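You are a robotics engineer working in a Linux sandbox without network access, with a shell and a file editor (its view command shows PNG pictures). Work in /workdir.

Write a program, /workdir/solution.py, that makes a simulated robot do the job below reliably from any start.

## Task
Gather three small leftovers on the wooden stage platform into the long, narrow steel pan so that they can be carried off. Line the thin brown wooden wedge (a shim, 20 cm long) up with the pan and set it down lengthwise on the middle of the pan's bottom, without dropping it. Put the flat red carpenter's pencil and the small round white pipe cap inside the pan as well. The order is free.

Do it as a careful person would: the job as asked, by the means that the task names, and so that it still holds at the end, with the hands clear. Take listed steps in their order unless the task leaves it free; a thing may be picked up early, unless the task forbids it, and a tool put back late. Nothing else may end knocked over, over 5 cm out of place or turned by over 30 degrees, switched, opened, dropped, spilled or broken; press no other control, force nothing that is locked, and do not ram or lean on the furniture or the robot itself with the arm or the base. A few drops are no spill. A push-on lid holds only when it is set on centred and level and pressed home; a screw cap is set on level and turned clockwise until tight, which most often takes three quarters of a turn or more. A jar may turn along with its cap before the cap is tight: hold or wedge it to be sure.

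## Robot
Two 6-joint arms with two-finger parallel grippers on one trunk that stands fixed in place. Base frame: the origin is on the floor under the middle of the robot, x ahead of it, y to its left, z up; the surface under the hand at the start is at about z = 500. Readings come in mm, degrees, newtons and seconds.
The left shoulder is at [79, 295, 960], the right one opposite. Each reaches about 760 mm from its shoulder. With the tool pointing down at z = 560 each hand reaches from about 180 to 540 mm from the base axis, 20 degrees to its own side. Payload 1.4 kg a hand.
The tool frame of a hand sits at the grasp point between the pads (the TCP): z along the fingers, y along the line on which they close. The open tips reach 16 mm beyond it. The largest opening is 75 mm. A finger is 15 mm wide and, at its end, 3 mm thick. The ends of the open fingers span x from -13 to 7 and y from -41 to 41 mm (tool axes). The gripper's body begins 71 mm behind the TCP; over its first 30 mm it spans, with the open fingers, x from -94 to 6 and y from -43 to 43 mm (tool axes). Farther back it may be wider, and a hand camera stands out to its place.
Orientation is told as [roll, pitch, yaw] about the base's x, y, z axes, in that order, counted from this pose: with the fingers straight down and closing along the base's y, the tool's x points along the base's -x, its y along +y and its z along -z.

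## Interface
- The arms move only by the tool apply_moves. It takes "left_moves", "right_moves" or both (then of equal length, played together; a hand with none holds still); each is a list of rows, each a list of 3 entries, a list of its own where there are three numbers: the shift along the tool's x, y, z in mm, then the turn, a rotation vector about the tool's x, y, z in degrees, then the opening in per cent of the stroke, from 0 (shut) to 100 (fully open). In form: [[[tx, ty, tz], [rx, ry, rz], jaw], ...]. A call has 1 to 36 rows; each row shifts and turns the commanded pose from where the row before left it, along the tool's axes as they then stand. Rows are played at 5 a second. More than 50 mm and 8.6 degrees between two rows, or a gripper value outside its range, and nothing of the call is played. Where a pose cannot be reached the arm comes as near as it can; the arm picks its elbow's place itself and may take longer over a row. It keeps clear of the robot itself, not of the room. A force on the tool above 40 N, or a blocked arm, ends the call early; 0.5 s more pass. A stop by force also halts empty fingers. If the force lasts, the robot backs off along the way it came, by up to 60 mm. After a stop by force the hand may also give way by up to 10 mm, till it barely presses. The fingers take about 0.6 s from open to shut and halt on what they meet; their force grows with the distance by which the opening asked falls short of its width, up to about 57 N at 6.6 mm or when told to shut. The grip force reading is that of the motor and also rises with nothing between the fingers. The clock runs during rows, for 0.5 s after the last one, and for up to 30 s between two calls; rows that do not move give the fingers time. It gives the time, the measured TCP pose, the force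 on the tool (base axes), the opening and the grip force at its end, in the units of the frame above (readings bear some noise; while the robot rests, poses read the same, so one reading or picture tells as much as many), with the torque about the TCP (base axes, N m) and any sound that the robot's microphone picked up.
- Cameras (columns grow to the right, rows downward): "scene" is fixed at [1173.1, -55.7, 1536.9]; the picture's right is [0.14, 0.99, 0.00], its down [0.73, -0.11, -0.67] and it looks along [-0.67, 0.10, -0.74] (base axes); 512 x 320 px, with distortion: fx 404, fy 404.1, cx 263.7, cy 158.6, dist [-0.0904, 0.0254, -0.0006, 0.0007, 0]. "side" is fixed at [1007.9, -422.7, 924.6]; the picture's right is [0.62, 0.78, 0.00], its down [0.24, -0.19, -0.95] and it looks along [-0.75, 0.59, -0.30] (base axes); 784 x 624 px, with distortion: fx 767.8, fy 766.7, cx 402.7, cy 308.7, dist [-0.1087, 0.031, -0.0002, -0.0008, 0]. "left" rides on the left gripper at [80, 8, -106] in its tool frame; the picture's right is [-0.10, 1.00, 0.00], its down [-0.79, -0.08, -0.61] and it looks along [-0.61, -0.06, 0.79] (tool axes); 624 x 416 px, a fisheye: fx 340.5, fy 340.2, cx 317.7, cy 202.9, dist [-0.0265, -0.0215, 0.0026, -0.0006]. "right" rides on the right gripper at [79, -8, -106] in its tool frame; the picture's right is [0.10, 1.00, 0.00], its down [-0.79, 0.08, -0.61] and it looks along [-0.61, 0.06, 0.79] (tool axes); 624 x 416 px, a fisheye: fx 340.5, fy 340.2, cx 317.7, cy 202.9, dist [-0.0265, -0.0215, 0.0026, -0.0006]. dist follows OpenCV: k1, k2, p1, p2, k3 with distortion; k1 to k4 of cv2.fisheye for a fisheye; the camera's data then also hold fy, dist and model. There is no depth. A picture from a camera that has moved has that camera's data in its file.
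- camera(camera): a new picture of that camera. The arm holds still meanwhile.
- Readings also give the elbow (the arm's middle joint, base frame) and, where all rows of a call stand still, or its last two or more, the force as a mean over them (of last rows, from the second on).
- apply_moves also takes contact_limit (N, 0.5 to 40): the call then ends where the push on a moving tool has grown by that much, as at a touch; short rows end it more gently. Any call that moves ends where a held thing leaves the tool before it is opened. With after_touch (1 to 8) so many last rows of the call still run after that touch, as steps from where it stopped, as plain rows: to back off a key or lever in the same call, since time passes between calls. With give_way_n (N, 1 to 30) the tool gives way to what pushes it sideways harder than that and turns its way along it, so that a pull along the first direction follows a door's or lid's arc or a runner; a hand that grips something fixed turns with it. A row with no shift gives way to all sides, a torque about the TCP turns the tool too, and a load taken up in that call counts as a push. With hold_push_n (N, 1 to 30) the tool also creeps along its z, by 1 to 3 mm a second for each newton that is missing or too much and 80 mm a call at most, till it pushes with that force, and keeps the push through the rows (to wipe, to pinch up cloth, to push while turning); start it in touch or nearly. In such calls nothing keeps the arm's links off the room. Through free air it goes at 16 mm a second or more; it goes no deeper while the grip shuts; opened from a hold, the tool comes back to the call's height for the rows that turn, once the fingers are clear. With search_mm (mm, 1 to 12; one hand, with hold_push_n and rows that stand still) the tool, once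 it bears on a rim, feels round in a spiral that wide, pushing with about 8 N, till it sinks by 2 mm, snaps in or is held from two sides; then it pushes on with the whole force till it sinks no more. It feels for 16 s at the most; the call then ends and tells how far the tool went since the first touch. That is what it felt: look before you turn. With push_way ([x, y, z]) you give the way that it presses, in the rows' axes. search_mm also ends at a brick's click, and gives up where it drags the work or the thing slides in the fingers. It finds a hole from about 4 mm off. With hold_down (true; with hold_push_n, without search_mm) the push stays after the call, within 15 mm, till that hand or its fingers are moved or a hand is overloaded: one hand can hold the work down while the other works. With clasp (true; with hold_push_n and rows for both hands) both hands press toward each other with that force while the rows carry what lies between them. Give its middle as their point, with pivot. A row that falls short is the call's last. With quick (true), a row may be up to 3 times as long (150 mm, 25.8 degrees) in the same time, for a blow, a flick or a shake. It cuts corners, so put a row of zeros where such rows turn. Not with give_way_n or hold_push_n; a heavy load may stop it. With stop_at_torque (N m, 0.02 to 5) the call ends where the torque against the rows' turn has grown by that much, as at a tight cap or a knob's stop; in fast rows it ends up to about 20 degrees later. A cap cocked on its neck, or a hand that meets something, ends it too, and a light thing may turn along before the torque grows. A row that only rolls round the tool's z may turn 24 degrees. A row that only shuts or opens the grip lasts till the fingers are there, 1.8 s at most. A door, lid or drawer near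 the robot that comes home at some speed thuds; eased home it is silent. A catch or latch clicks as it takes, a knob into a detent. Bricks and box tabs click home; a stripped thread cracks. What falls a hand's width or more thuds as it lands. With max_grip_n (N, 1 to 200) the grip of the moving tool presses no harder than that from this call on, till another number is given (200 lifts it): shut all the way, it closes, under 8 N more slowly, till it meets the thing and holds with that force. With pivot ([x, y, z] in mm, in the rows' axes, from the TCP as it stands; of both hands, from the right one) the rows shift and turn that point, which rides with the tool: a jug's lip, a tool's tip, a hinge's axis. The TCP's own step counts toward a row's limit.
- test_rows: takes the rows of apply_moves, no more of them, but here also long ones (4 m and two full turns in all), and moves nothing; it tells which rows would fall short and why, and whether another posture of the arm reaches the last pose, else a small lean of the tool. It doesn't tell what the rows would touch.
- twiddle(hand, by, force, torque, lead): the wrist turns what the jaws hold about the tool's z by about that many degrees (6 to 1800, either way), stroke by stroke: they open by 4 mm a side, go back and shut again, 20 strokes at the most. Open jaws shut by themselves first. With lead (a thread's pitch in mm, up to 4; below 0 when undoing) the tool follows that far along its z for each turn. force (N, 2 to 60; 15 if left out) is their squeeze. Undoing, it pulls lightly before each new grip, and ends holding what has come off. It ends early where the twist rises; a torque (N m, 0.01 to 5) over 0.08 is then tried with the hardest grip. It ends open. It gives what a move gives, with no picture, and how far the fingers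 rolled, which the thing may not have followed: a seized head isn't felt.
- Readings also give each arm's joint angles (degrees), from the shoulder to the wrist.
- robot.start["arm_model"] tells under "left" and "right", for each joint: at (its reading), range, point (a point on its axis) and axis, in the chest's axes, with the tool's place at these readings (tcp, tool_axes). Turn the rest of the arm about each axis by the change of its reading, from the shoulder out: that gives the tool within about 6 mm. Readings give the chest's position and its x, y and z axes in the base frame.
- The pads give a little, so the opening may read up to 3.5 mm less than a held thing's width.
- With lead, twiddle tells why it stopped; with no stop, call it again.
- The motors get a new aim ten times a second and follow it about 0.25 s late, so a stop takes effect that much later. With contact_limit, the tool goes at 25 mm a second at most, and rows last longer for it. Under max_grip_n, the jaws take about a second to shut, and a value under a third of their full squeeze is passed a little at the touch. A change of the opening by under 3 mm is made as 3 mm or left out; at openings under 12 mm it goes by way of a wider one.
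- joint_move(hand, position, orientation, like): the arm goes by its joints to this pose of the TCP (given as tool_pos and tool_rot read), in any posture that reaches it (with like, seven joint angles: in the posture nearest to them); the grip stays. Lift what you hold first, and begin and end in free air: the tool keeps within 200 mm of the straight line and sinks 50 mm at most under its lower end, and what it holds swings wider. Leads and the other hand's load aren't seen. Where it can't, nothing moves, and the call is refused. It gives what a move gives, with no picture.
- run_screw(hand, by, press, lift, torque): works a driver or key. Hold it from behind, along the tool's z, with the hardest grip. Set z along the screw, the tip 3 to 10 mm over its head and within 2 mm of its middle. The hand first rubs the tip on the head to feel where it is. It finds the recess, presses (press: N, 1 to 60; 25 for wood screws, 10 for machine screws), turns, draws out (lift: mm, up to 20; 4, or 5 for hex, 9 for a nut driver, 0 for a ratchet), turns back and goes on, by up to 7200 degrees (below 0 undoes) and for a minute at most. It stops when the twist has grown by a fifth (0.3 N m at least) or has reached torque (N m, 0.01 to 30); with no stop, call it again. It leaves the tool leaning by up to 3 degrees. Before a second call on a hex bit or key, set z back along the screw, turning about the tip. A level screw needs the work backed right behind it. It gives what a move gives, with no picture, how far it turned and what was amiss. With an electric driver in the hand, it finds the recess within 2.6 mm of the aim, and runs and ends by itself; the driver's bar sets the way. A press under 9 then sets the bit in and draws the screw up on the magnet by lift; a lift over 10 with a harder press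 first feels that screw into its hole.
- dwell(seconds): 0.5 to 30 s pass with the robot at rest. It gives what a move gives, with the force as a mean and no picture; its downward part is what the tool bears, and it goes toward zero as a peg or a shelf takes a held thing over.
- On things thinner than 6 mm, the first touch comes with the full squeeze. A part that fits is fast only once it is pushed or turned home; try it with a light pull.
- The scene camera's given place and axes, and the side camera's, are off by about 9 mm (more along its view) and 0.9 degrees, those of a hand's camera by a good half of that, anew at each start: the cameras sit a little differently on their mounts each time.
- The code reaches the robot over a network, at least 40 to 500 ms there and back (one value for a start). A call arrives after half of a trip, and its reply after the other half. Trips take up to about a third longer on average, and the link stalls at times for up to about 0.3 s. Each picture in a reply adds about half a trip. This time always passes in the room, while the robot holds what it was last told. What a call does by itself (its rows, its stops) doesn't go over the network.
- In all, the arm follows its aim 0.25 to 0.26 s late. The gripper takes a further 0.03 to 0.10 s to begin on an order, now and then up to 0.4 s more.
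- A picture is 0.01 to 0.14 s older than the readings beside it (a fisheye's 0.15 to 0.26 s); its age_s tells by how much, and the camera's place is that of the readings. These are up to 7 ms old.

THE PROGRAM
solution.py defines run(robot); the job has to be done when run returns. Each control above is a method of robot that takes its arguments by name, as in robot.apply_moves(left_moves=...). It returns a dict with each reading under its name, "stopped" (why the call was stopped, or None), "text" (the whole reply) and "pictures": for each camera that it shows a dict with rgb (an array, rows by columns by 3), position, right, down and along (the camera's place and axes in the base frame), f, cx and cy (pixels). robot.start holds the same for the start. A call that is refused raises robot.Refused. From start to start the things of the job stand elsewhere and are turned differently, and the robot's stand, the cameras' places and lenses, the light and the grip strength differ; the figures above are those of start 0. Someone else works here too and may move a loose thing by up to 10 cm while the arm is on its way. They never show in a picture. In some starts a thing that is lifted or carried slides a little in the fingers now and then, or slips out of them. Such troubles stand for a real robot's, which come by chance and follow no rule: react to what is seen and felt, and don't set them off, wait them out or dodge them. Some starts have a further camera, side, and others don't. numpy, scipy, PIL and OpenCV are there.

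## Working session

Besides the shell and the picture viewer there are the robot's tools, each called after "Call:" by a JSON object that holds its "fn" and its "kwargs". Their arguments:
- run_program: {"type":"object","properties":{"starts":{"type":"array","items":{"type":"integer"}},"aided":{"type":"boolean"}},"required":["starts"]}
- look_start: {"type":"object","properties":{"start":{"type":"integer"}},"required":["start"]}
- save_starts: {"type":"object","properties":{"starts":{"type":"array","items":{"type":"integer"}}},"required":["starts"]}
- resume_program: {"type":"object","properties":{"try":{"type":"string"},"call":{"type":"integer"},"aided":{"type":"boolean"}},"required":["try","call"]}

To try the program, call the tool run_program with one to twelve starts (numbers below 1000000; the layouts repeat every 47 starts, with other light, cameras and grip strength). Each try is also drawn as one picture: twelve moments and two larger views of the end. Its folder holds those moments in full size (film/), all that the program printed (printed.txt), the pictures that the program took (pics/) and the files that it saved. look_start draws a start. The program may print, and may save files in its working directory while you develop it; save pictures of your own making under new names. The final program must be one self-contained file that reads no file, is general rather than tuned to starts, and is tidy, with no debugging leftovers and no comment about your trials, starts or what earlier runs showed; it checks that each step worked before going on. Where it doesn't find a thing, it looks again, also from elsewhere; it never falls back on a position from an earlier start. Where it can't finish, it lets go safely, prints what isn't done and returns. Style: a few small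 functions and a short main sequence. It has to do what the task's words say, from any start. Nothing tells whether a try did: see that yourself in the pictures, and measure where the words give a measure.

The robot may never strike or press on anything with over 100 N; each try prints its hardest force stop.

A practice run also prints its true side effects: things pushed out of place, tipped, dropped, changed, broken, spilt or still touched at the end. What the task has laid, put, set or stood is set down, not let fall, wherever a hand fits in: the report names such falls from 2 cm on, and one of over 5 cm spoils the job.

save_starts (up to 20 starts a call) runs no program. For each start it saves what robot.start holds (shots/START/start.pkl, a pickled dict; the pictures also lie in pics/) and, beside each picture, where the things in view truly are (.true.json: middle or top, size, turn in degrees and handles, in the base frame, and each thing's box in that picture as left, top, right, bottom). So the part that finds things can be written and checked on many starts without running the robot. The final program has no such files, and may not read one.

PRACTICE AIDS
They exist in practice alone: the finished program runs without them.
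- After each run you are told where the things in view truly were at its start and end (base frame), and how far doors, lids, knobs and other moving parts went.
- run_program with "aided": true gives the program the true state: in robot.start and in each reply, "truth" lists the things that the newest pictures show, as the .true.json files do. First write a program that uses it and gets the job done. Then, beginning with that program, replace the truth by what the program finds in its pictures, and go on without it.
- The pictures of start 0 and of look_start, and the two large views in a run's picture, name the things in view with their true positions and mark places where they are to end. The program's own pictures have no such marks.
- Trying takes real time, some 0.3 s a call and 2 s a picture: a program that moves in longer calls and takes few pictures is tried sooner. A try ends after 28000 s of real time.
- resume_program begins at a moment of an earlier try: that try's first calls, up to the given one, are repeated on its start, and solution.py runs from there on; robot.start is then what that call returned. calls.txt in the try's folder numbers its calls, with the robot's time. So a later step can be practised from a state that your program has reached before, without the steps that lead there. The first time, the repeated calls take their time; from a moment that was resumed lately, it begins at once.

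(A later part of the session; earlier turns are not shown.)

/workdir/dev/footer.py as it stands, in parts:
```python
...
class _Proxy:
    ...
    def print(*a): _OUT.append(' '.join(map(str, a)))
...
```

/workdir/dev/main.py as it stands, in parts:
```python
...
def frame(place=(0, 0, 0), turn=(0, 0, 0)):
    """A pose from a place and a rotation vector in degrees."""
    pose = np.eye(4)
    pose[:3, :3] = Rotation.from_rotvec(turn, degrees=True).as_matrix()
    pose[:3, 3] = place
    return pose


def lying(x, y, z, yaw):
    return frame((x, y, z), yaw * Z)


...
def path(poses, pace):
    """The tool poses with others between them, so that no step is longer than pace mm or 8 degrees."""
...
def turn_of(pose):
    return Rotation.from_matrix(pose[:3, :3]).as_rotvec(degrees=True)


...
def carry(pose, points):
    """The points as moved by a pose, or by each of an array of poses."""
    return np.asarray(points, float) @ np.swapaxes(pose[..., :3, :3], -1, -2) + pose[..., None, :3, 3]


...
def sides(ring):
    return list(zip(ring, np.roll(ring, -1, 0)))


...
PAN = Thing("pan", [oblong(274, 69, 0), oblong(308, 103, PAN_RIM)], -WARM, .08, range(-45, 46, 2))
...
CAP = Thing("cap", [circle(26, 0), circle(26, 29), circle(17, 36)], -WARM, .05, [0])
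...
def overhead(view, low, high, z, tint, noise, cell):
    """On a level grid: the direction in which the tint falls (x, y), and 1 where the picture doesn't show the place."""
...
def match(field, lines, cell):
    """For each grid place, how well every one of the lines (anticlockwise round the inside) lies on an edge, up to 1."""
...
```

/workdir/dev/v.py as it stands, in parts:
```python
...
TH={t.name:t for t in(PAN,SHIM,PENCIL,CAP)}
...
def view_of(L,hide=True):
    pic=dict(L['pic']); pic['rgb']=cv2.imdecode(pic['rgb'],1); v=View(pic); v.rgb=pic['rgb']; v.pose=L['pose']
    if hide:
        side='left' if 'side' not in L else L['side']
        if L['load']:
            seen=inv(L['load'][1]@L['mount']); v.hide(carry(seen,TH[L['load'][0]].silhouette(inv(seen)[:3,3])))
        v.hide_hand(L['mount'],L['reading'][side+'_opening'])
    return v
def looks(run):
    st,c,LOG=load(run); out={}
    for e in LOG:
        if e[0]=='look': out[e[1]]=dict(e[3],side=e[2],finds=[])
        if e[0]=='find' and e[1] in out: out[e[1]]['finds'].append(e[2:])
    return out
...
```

Call:
{"fn": "run_program", "kwargs": {"starts": [13,14,15,16,17,18,19,20,21,22,23,24], "aided": true}}

```text
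start 13: the program ran to its end; ended at 24 s after 12 calls; force stops 0; side effects: none; picture: runs/012_start13/film.png
truly, at the start (base frame, mm): cedar shim middle [421.0, 18.0, 504.0], turned -176.0 degrees; mud pan top [414.0, 168.0, 504.0], turned 19.0 degrees; carpenter pencil middle [408.0, -124.0, 504.0], turned 145.0 degrees; mud pan middle [414.0, 168.0, 539.0], turned 19.0 degrees; pipe cap middle [531.0, -99.0, 518.0], turned -54.0 degrees; drink cup lid middle [400.0, 350.0, 663.0], turned 160.0 degrees; iced drink cup middle [400.0, 350.0, 580.0], turned 160.0 degrees
truly, at the end (base frame, mm): cedar shim middle [421.0, 18.0, 504.0], turned -176.0 degrees; mud pan top [414.0, 168.0, 504.0], turned 19.0 degrees; carpenter pencil middle [408.0, -124.0, 504.0], turned 145.0 degrees; mud pan middle [414.0, 168.0, 539.0], turned 19.0 degrees; pipe cap middle [531.0, -99.0, 518.0], turned -54.0 degrees; drink cup lid middle [400.0, 350.0, 663.0], turned 160.0 degrees; iced drink cup middle [400.0, 350.0, 580.0], turned 160.0 degrees; baseboard offcut middle [680.0, 200.0, 506.0], turned 177.0 degrees; lumber offcut middle [750.0, -130.0, 519.0], turned 163.0 degrees
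END calls 12 real 40 cpu 4

start 14: the program ran to its end; ended at 19 s after 12 calls; force stops 0; side effects: none; picture: runs/012_start14/film.png
truly, at the start (base frame, mm): cedar shim middle [333.0, 59.0, 504.0], turned -48.0 degrees; mud pan top [430.0, 230.0, 504.0], turned 180.0 degrees; carpenter pencil middle [357.0, -110.0, 504.0], turned -37.0 degrees; mud pan middle [430.0, 230.0, 539.0], turned 180.0 degrees; pipe cap middle [475.0, 81.0, 518.0], turned 123.0 degrees; drink cup lid middle [350.0, 400.0, 663.0], turned 160.0 degrees; iced drink cup middle [350.0, 400.0, 580.0], turned 160.0 degrees
truly, at the end (base frame, mm): cedar shim middle [333.0, 59.0, 504.0], turned -48.0 degrees; mud pan top [430.0, 230.0, 504.0], turned 180.0 degrees; carpenter pencil middle [357.0, -110.0, 504.0], turned -37.0 degrees; mud pan middle [430.0, 230.0, 539.0], turned 180.0 degrees; pipe cap middle [475.0, 81.0, 518.0], turned 123.0 degrees; drink cup lid middle [350.0, 400.0, 663.0], turned 160.0 degrees; iced drink cup middle [350.0, 400.0, 580.0], turned 160.0 degrees; baseboard offcut middle [630.0, 250.0, 506.0], turned 177.0 degrees; lumber offcut middle [700.0, -80.0, 519.0], turned 163.0 degrees
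END calls 12 real 35 cpu 4

start 15: the program ran to its end; ended at 24 s after 12 calls; force stops 0; side effects: none; picture: runs/012_start15/film.png
truly, at the start (base frame, mm): cedar shim middle [356.0, 22.0, 504.0], turned -13.0 degrees; mud pan top [349.0, 139.0, 504.0], turned -178.0 degrees; carpenter pencil middle [459.0, -210.0, 504.0], turned 42.0 degrees; mud pan middle [349.0, 139.0, 539.0], turned -178.0 degrees; pipe cap middle [534.0, -75.0, 518.0], turned 115.0 degrees; drink cup lid middle [350.0, 300.0, 663.0], turned 160.0 degrees; iced drink cup middle [350.0, 300.0, 580.0], turned 160.0 degrees; baseboard offcut middle [630.0, 150.0, 506.0], turned 177.0 degrees; nail box middle [360.0, 500.0, 535.0], turned -163.0 degrees
truly, at the end (base frame, mm): cedar shim middle [356.0, 22.0, 504.0], turned -13.0 degrees; mud pan top [349.0, 139.0, 504.0], turned -178.0 degrees; carpenter pencil middle [459.0, -210.0, 504.0], turned 42.0 degrees; mud pan middle [349.0, 139.0, 539.0], turned -178.0 degrees; pipe cap middle [534.0, -75.0, 518.0], turned 115.0 degrees; drink cup lid middle [350.0, 300.0, 663.0], turned 160.0 degrees; iced drink cup middle [350.0, 300.0, 580.0], turned 160.0 degrees; baseboard offcut middle [630.0, 150.0, 506.0], turned 177.0 degrees; lumber offcut middle [700.0, -180.0, 519.0], turned 163.0 degrees
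END calls 12 real 37 cpu 4

start 16: the program ran to its end; ended at 21 s after 12 calls; force stops 0; side effects: none; picture: runs/012_start16/film.png
truly, at the start (base frame, mm): cedar shim middle [497.0, 23.0, 504.0], turned 3.0 degrees; mud pan top [420.0, 119.0, 504.0], turned 180.0 degrees; carpenter pencil middle [367.0, -187.0, 504.0], turned -30.0 degrees; mud pan middle [420.0, 119.0, 539.0], turned 180.0 degrees; pipe cap middle [654.0, -14.0, 518.0], turned 109.0 degrees; drink cup lid middle [400.0, 300.0, 663.0], turned 160.0 degrees; iced drink cup middle [400.0, 300.0, 580.0], turned 160.0 degrees
truly, at the end (base frame, mm): cedar shim middle [497.0, 23.0, 504.0], turned 3.0 degrees; mud pan top [420.0, 119.0, 504.0], turned 180.0 degrees; carpenter pencil middle [367.0, -187.0, 504.0], turned -30.0 degrees; mud pan middle [420.0, 119.0, 539.0], turned 180.0 degrees; pipe cap middle [654.0, -14.0, 518.0], turned 109.0 degrees; drink cup lid middle [400.0, 300.0, 663.0], turned 160.0 degrees; iced drink cup middle [400.0, 300.0, 580.0], turned 160.0 degrees; baseboard offcut middle [680.0, 150.0, 506.0], turned 177.0 degrees; lumber offcut middle [750.0, -180.0, 519.0], turned 163.0 degrees
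END calls 12 real 33 cpu 4

start 17: the program ran to its end; ended at 17 s after 12 calls; force stops 0; side effects: none; picture: runs/012_start17/film.png
truly, at the start (base frame, mm): cedar shim middle [488.0, 2.0, 504.0], turned -14.0 degrees; mud pan top [502.0, 146.0, 504.0], turned -4.0 degrees; carpenter pencil middle [443.0, -153.0, 504.0], turned -57.0 degrees; mud pan middle [502.0, 146.0, 539.0], turned -4.0 degrees; pipe cap middle [543.0, -136.0, 518.0], turned -26.0 degrees; drink cup lid middle [450.0, 300.0, 663.0], turned 160.0 degrees; iced drink cup middle [450.0, 300.0, 580.0], turned 160.0 degrees; nail box middle [460.0, 500.0, 535.0], turned -163.0 degrees; baseboard offcut middle [730.0, 150.0, 506.0], turned 177.0 degrees
truly, at the end (base frame, mm): cedar shim middle [488.0, 2.0, 504.0], turned -14.0 degrees; mud pan top [502.0, 146.0, 504.0], turned -4.0 degrees; carpenter pencil middle [443.0, -153.0, 504.0], turned -57.0 degrees; mud pan middle [502.0, 146.0, 539.0], turned -4.0 degrees; pipe cap middle [543.0, -136.0, 518.0], turned -26.0 degrees; drink cup lid middle [450.0, 300.0, 663.0], turned 160.0 degrees; iced drink cup middle [450.0, 300.0, 580.0], turned 160.0 degrees; baseboard offcut middle [730.0, 150.0, 506.0], turned 177.0 degrees; lumber offcut middle [800.0, -180.0, 519.0], turned 163.0 degrees
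T [150, 390, 340, 0, 12, -90] the arm fell short
END calls 12 real 30 cpu 4

start 18: the program ran to its end; ended at 14 s after 12 calls; force stops 0; side effects: none; picture: runs/012_start18/film.png
truly, at the start (base frame, mm): cedar shim middle [441.0, 117.0, 504.0], turned 22.0 degrees; mud pan top [514.0, 254.0, 504.0], turned -178.0 degrees; carpenter pencil middle [599.0, -71.0, 504.0], turned 114.0 degrees; mud pan middle [514.0, 254.0, 539.0], turned -178.0 degrees; pipe cap middle [503.0, -34.0, 518.0], turned -161.0 degrees; drink cup lid middle [450.0, 400.0, 663.0], turned 160.0 degrees; iced drink cup middle [450.0, 400.0, 580.0], turned 160.0 degrees
truly, at the end (base frame, mm): cedar shim middle [441.0, 117.0, 504.0], turned 22.0 degrees; mud pan top [514.0, 254.0, 504.0], turned -178.0 degrees; carpenter pencil middle [599.0, -71.0, 504.0], turned 114.0 degrees; mud pan middle [514.0, 254.0, 539.0], turned -178.0 degrees; pipe cap middle [503.0, -34.0, 518.0], turned -161.0 degrees; drink cup lid middle [450.0, 400.0, 663.0], turned 160.0 degrees; iced drink cup middle [450.0, 400.0, 580.0], turned 160.0 degrees; baseboard offcut middle [730.0, 250.0, 506.0], turned 177.0 degrees
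T [150, 70, 340, 0, 5, 90] the arm fell short
T [130, 130, 340, 0, 0, 0] the arm fell short
END calls 12 real 28 cpu 4

start 19: the program ran to its end; ended at 19 s after 12 calls; force stops 0; side effects: none; picture: runs/012_start19/film.png
truly, at the start (base frame, mm): cedar shim middle [419.0, 18.0, 504.0], turned 175.0 degrees; mud pan top [480.0, 130.0, 504.0], turned 180.0 degrees; carpenter pencil middle [400.0, -130.0, 504.0], turned -5.0 degrees; mud pan middle [480.0, 130.0, 539.0], turned 180.0 degrees; pipe cap middle [636.0, -36.0, 518.0], turned -175.0 degrees; drink cup lid middle [400.0, 300.0, 663.0], turned 160.0 degrees; iced drink cup middle [400.0, 300.0, 580.0], turned 160.0 degrees
truly, at the end (base frame, mm): cedar shim middle [419.0, 18.0, 504.0], turned 175.0 degrees; mud pan top [480.0, 130.0, 504.0], turned 180.0 degrees; carpenter pencil middle [400.0, -130.0, 504.0], turned -5.0 degrees; mud pan middle [480.0, 130.0, 539.0], turned 180.0 degrees; pipe cap middle [636.0, -36.0, 518.0], turned -175.0 degrees; drink cup lid middle [400.0, 300.0, 663.0], turned 160.0 degrees; iced drink cup middle [400.0, 300.0, 580.0], turned 160.0 degrees; baseboard offcut middle [680.0, 150.0, 506.0], turned 177.0 degrees; lumber offcut middle [750.0, -180.0, 519.0], turned 163.0 degrees
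END calls 12 real 31 cpu 4

start 20: the program ran to its end; ended at 23 s after 12 calls; force stops 0; side effects: none; picture: runs/012_start20/film.png
truly, at the start (base frame, mm): cedar shim middle [455.0, -2.0, 504.0], turned -24.0 degrees; mud pan top [450.0, 148.0, 504.0], turned -172.0 degrees; carpenter pencil middle [411.0, -166.0, 504.0], turned -173.0 degrees; mud pan middle [450.0, 148.0, 539.0], turned -172.0 degrees; pipe cap middle [547.0, -199.0, 518.0], turned -81.0 degrees; drink cup lid middle [400.0, 300.0, 663.0], turned 160.0 degrees; iced drink cup middle [400.0, 300.0, 580.0], turned 160.0 degrees
truly, at the end (base frame, mm): cedar shim middle [455.0, -2.0, 504.0], turned -24.0 degrees; mud pan top [450.0, 148.0, 504.0], turned -172.0 degrees; carpenter pencil middle [411.0, -166.0, 504.0], turned -173.0 degrees; mud pan middle [450.0, 148.0, 539.0], turned -172.0 degrees; pipe cap middle [547.0, -199.0, 518.0], turned -81.0 degrees; drink cup lid middle [400.0, 300.0, 663.0], turned 160.0 degrees; iced drink cup middle [400.0, 300.0, 580.0], turned 160.0 degrees; baseboard offcut middle [680.0, 150.0, 506.0], turned 177.0 degrees; lumber offcut middle [750.0, -180.0, 519.0], turned 163.0 degrees
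END calls 12 real 37 cpu 4

start 21: the program ran to its end; ended at 15 s after 12 calls; force stops 0; side effects: none; picture: runs/012_start21/film.png
truly, at the start (base frame, mm): cedar shim middle [441.0, 30.0, 504.0], turned 13.0 degrees; mud pan top [515.0, 235.0, 504.0], turned 3.0 degrees; carpenter pencil middle [449.0, -115.0, 504.0], turned -50.0 degrees; mud pan middle [515.0, 235.0, 539.0], turned 3.0 degrees; pipe cap middle [629.0, 15.0, 518.0], turned 6.0 degrees; drink cup lid middle [450.0, 400.0, 663.0], turned 160.0 degrees; iced drink cup middle [450.0, 400.0, 580.0], turned 160.0 degrees
truly, at the end (base frame, mm): cedar shim middle [441.0, 30.0, 504.0], turned 13.0 degrees; mud pan top [515.0, 235.0, 504.0], turned 3.0 degrees; carpenter pencil middle [449.0, -115.0, 504.0], turned -50.0 degrees; mud pan middle [515.0, 235.0, 539.0], turned 3.0 degrees; pipe cap middle [629.0, 15.0, 518.0], turned 6.0 degrees; drink cup lid middle [450.0, 400.0, 663.0], turned 160.0 degrees; iced drink cup middle [450.0, 400.0, 580.0], turned 160.0 degrees; baseboard offcut middle [730.0, 250.0, 506.0], turned 177.0 degrees
T [150, 70, 340, 0, 5, 90] the arm fell short
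T [130, 130, 340, 0, 0, 0] the arm fell short
END calls 12 real 27 cpu 4

start 22: the program ran to its end; ended at 19 s after 12 calls; force stops 0; side effects: none; picture: runs/012_start22/film.png
truly, at the start (base frame, mm): cedar shim middle [454.0, 40.0, 504.0], turned -129.0 degrees; mud pan top [476.0, 220.0, 504.0], turned 179.0 degrees; carpenter pencil middle [477.0, -160.0, 504.0], turned 167.0 degrees; mud pan middle [476.0, 220.0, 539.0], turned 179.0 degrees; pipe cap middle [667.0, -14.0, 518.0], turned 87.0 degrees; drink cup lid middle [450.0, 350.0, 663.0], turned 160.0 degrees; iced drink cup middle [450.0, 350.0, 580.0], turned 160.0 degrees
truly, at the end (base frame, mm): cedar shim middle [454.0, 40.0, 504.0], turned -129.0 degrees; mud pan top [476.0, 220.0, 504.0], turned 179.0 degrees; carpenter pencil middle [477.0, -160.0, 504.0], turned 167.0 degrees; mud pan middle [476.0, 220.0, 539.0], turned 179.0 degrees; pipe cap middle [667.0, -14.0, 518.0], turned 87.0 degrees; drink cup lid middle [450.0, 350.0, 663.0], turned 160.0 degrees; iced drink cup middle [450.0, 350.0, 580.0], turned 160.0 degrees; baseboard offcut middle [730.0, 200.0, 506.0], turned 177.0 degrees; lumber offcut middle [800.0, -130.0, 519.0], turned 163.0 degrees
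END calls 12 real 33 cpu 4

start 23: the program ran to its end; ended at 14 s after 12 calls; force stops 0; side effects: none; picture: runs/012_start23/film.png
truly, at the start (base frame, mm): cedar shim middle [422.0, 95.0, 504.0], turned -31.0 degrees; mud pan top [450.0, 252.0, 504.0], turned 6.0 degrees; carpenter pencil middle [461.0, -97.0, 504.0], turned 100.0 degrees; mud pan middle [450.0, 252.0, 539.0], turned 6.0 degrees; pipe cap middle [644.0, 61.0, 518.0], turned 83.0 degrees; drink cup lid middle [450.0, 400.0, 663.0], turned 160.0 degrees; iced drink cup middle [450.0, 400.0, 580.0], turned 160.0 degrees
truly, at the end (base frame, mm): cedar shim middle [422.0, 95.0, 504.0], turned -31.0 degrees; mud pan top [450.0, 252.0, 504.0], turned 6.0 degrees; carpenter pencil middle [461.0, -97.0, 504.0], turned 100.0 degrees; mud pan middle [450.0, 252.0, 539.0], turned 6.0 degrees; pipe cap middle [644.0, 61.0, 518.0], turned 83.0 degrees; drink cup lid middle [450.0, 400.0, 663.0], turned 160.0 degrees; iced drink cup middle [450.0, 400.0, 580.0], turned 160.0 degrees; baseboard offcut middle [730.0, 250.0, 506.0], turned 177.0 degrees
T [150, 70, 340, 0, 5, 90] the arm fell short
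T [130, 130, 340, 0, 0, 0] the arm fell short
END calls 12 real 25 cpu 4

start 24: the program ran to its end; ended at 22 s after 12 calls; force stops 0; side effects: none; picture: runs/012_start24/film.png
truly, at the start (base frame, mm): cedar shim middle [413.0, 87.0, 504.0], turned 4.0 degrees; mud pan top [480.0, 180.0, 504.0], turned 180.0 degrees; carpenter pencil middle [388.0, -146.0, 504.0], turned 24.0 degrees; mud pan middle [480.0, 180.0, 539.0], turned 180.0 degrees; pipe cap middle [546.0, -162.0, 518.0], turned 48.0 degrees; drink cup lid middle [400.0, 350.0, 663.0], turned 160.0 degrees; iced drink cup middle [400.0, 350.0, 580.0], turned 160.0 degrees; nail box middle [410.0, 550.0, 535.0], turned -163.0 degrees
truly, at the end (base frame, mm): cedar shim middle [413.0, 87.0, 504.0], turned 4.0 degrees; mud pan top [480.0, 180.0, 504.0], turned 180.0 degrees; carpenter pencil middle [388.0, -146.0, 504.0], turned 24.0 degrees; mud pan middle [480.0, 180.0, 539.0], turned 180.0 degrees; pipe cap middle [546.0, -162.0, 518.0], turned 48.0 degrees; drink cup lid middle [400.0, 350.0, 663.0], turned 160.0 degrees; iced drink cup middle [400.0, 350.0, 580.0], turned 160.0 degrees; baseboard offcut middle [680.0, 200.0, 506.0], turned 177.0 degrees; lumber offcut middle [750.0, -130.0, 519.0], turned 163.0 degrees
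END calls 12 real 35 cpu 4
```

```bash
cd /workdir; python3 dev/v.py 6 0.52 13: 15: 18: 19: 22: 24:
```

```text
(no output)
```

View /tmp/m.png

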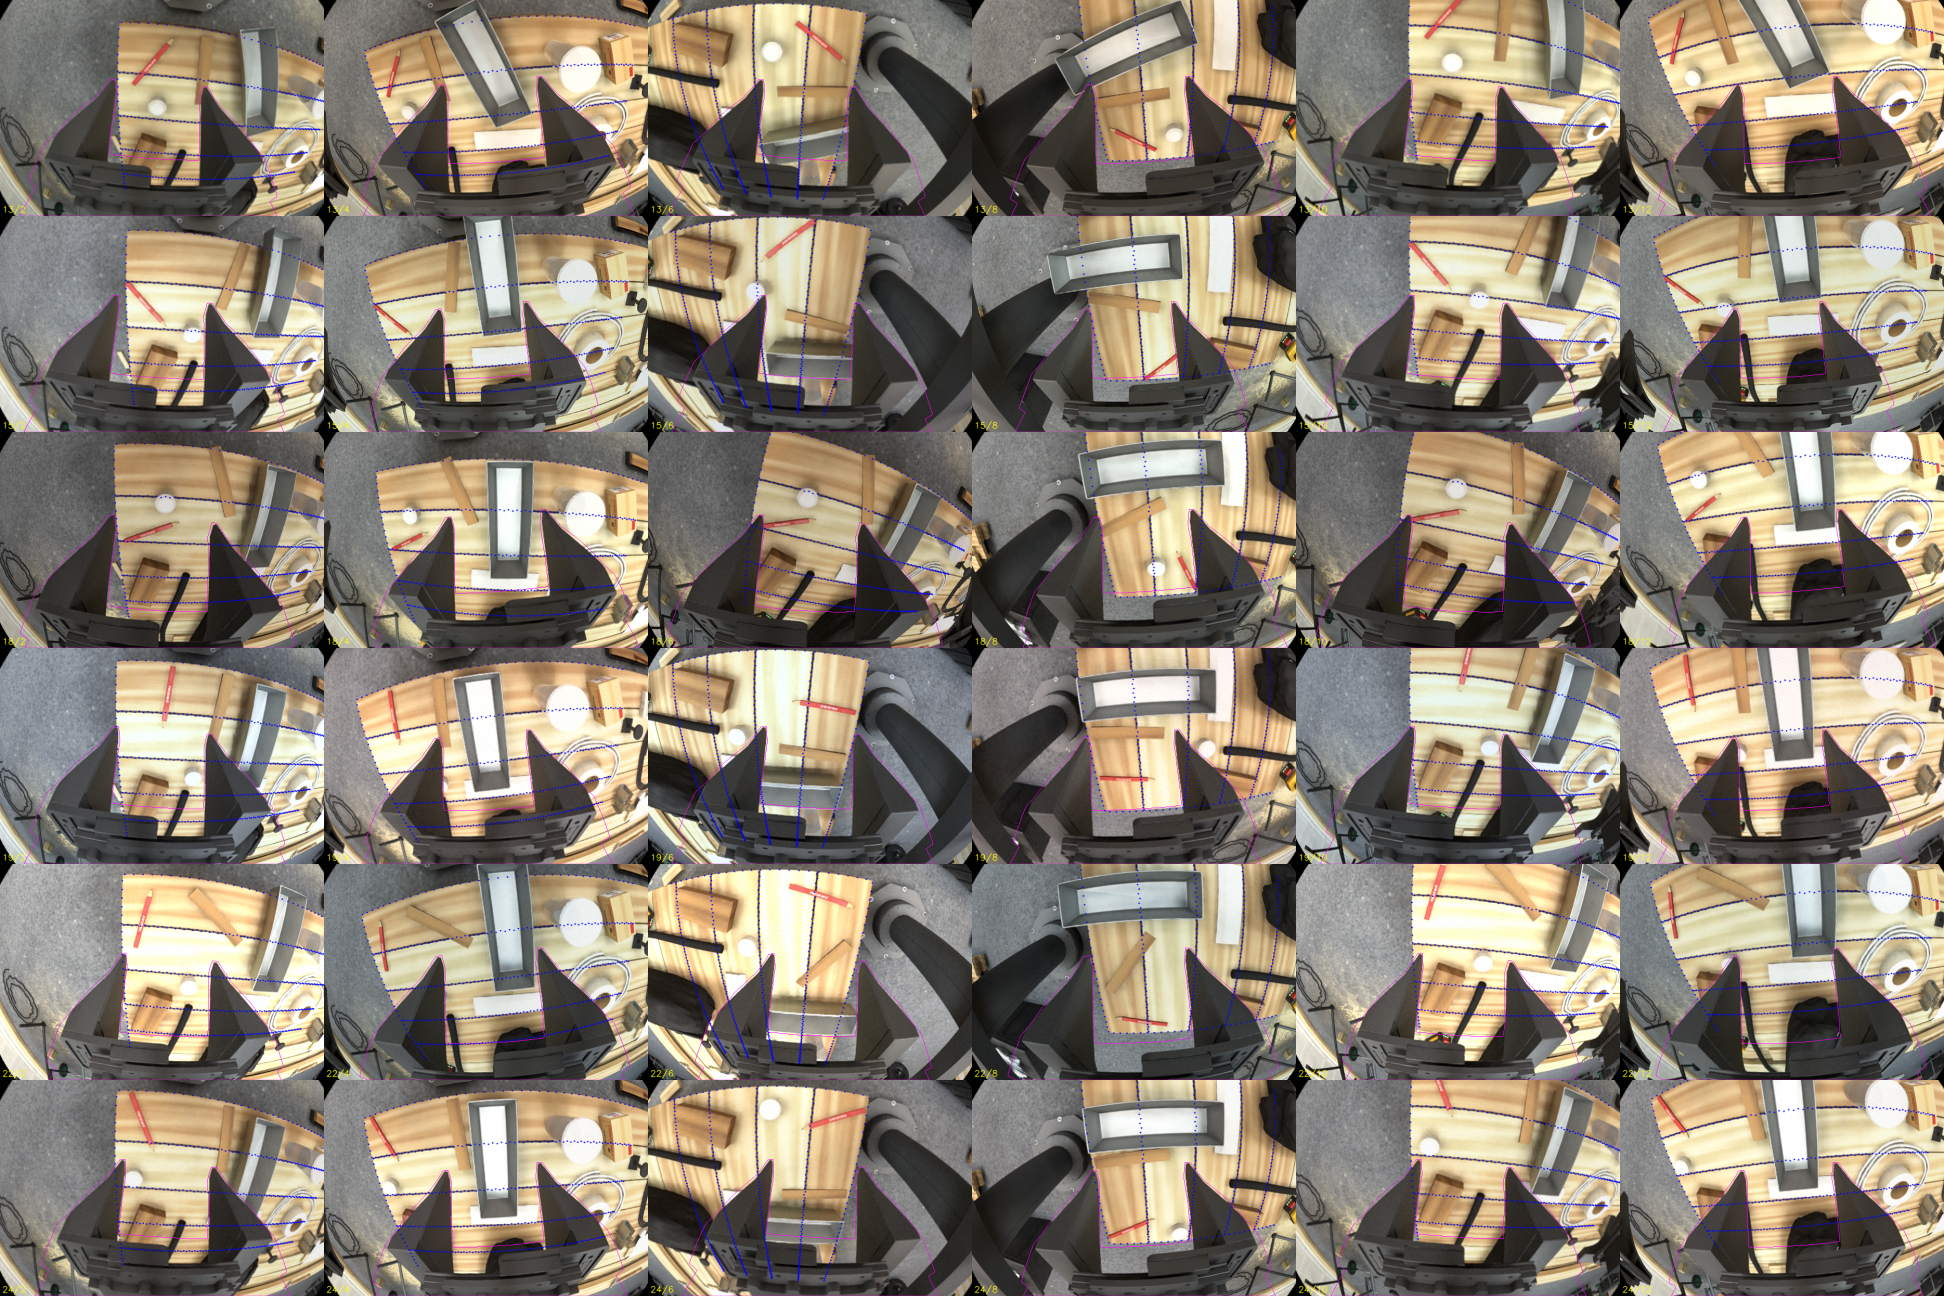

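```bash
cd /workdir; cat > dev/f1.py <<'E'
import sys; sys.path[:0]=['dev']
from v import *
from multiprocessing import Pool
np.set_printoptions(precision=1,suppress=True,linewidth=250)
def truth_of(K,name):
    T=[L['truth'][name] for L in K.values() if L['truth'][name] is not None][0].copy(); T[2,3]=0
    return T@frame(-10*X) if name=='pencil' else T
def err(T,P,th):
    e=inv(T)@P; return np.r_[e[:2,3],0 if th is CAP else (turn_of(e)[2]+90)%180-90]
def scores(th,views,tint,noise,mode):
    cell=4 if th is PAN else 2.5; m=int(th.length/2/cell+8); low=np.array([5,5]); high=np.array([400,540])
    F=np.array([overhead(v,low-m*cell,high+m*cell,th.rings[1][0,2],np.array(tint),noise,cell) for v in views])
    if th is not PAN: F[:,:m-1]=F[:,:,:m-1]=[0,0,1]
    seen=1-F[...,2:]; f=np.float32(np.dstack([F[...,:2].sum(0)/seen.sum(0).clip(1),F[...,2].min(0)]))
    S=np.array([match(f,sides(carry(frame(turn=y*Z),th.rings[1])),cell) for y in th.yaws])[:,m:-m,m:-m]
    return S,low,cell
def one(a):
    r,name,ns,tint,noise=a; K=looks(r); th=TH[name]; T=truth_of(K,name); views=[view_of(K[n]) for n in ns]
    S,low,cell=scores(th,views,tint,noise,0); i,j=np.round((T[:2,3]-low)/cell).astype(int); w=int(14/cell)
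    near=S[:,max(i-w,0):i+w+1,max(j-w,0):j+w+1]; tr=near.max(); k,a,b=np.unravel_index((S==tr).argmax(),S.shape)
    P=lying(low[0]+a*cell,low[1]+b*cell,0,th.yaws[k]); w=int(25/cell); S[:,max(i-w,0):i+w+1,max(j-w,0):j+w+1]=0
    return tr,S.max(),err(T,P,th)
if __name__=='__main__':
  runs=sorted(glob.glob('runs/012_*'))
  with Pool(2) as p:
    for name,ns,tint,noise in eval(sys.argv[1]):
        R=p.map(one,[(r,name,ns,tint,noise) for r in runs]); t,f=np.array([x[:2] for x in R]).T; E=np.array([x[2] for x in R])
        print(name,ns,np.round(tint,1),noise,f'true {t.min():.2f}/{np.median(t):.2f} false {np.median(f):.2f}/{f.max():.2f} ratio {(t/f).min():.2f}/{np.median(t/f):.2f} err',abs(E).max(0),np.sqrt((E**2).mean(0)))
E
export OMP_NUM_THREADS=1 OPENBLAS_NUM_THREADS=1; time python3 dev/f1.py "[(n,ns,TH[n].tint,TH[n].noise) for n in TH for ns in ((2,),(4,),(8,),(2,8),(2,4,8))]"
```

```text
pan (2,) [-1. -0.  1.] 0.08 true 0.34/0.47 false 0.31/0.36 ratio 1.09/1.44 err [5.5 8.  1. ] [3.6 5.5 0.9]
pan (4,) [-1. -0.  1.] 0.08 true 0.35/0.45 false 0.40/0.42 ratio 0.86/1.14 err [6.5 8.6 1. ] [4.3 5.7 0.9]
pan (8,) [-1. -0.  1.] 0.08 true 0.36/0.43 false 0.37/0.40 ratio 0.90/1.15 err [6.1 9.  1. ] [2.7 5.5 0.9]
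pan (2, 8) [-1. -0.  1.] 0.08 true 0.32/0.41 false 0.34/0.38 ratio 0.99/1.21 err [6.1 9.  2. ] [2.7 5.5 1. ]
pan (2, 4, 8) [-1. -0.  1.] 0.08 true 0.33/0.41 false 0.32/0.38 ratio 0.87/1.29 err [5.5 8.9 2. ] [2.6 5.4 1. ]
shim (2,) [ 1.  0. -1.] 0.05 true 0.40/0.59 false 0.40/0.44 ratio 1.02/1.46 err [5.2 4.  1. ] [2.8 2.2 0.7]
shim (4,) [ 1.  0. -1.] 0.05 true 0.46/0.61 false 0.43/0.48 ratio 1.06/1.44 err [4.2 5.6 2. ] [2.4 4.2 0.9]
shim (8,) [ 1.  0. -1.] 0.05 true 0.53/0.65 false 0.44/0.47 ratio 1.20/1.51 err [3.3 9.2 2. ] [1.8 5.3 0.9]
shim (2, 8) [ 1.  0. -1.] 0.05 true 0.52/0.61 false 0.40/0.49 ratio 1.20/1.50 err [3.2 4.9 1. ] [2.  3.3 0.7]
shim (2, 4, 8) [ 1.  0. -1.] 0.05 true 0.52/0.62 false 0.40/0.43 ratio 1.26/1.51 err [4.  5.6 1. ] [2.3 4.  0.7]
pencil (2,) [ 1. -1.  0.] 0.15 true 0.56/0.66 false 0.43/0.48 ratio 1.33/1.51 err [3.2 1.6 1. ] [1.8 0.9 0.8]
pencil (4,) [ 1. -1.  0.] 0.15 true 0.52/0.66 false 0.41/0.43 ratio 1.43/1.59 err [4.1 4.  2. ] [2.4 1.9 0.9]
pencil (8,) [ 1. -1.  0.] 0.15 true 0.32/0.63 false 0.40/0.42 ratio 1.02/1.54 err [6.4 9.  6. ] [3.1 3.7 1.9]
pencil (2, 8) [ 1. -1.  0.] 0.15 true 0.41/0.64 false 0.40/0.46 ratio 1.42/1.54 err [3.2 4.  1. ] [1.9 1.8 0.8]
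pencil (2, 4, 8) [ 1. -1.  0.] 0.15 true 0.48/0.65 false 0.40/0.45 ratio 1.43/1.54 err [3.2 4.  1. ] [2.  1.9 0.8]
cap (2,) [-1. -0.  1.] 0.05 true 0.41/0.69 false 0.38/0.44 ratio 0.99/1.78 err [3.  3.7 0. ] [1.6 2.  0. ]
cap (4,) [-1. -0.  1.] 0.05 true 0.20/0.50 false 0.33/0.41 ratio 0.48/1.54 err [69.2 47.7  0. ] [20.7 14.1  0. ]
cap (8,) [-1. -0.  1.] 0.05 true 0.20/0.58 false 0.33/0.40 ratio 0.51/1.81 err [58.9 51.2  0. ] [17.5 16.4  0. ]
cap (2, 8) [-1. -0.  1.] 0.05 true 0.62/0.69 false 0.33/0.40 ratio 1.61/2.06 err [3.  3.7 0. ] [1.7 2.1 0. ]
cap (2, 4, 8) [-1. -0.  1.] 0.05 true 0.65/0.70 false 0.33/0.40 ratio 1.73/2.19 err [3.  3.7 0. ] [1.7 2.1 0. ]
real	2m27.848s
user	4m30.349s
sys	0m5.873s
```

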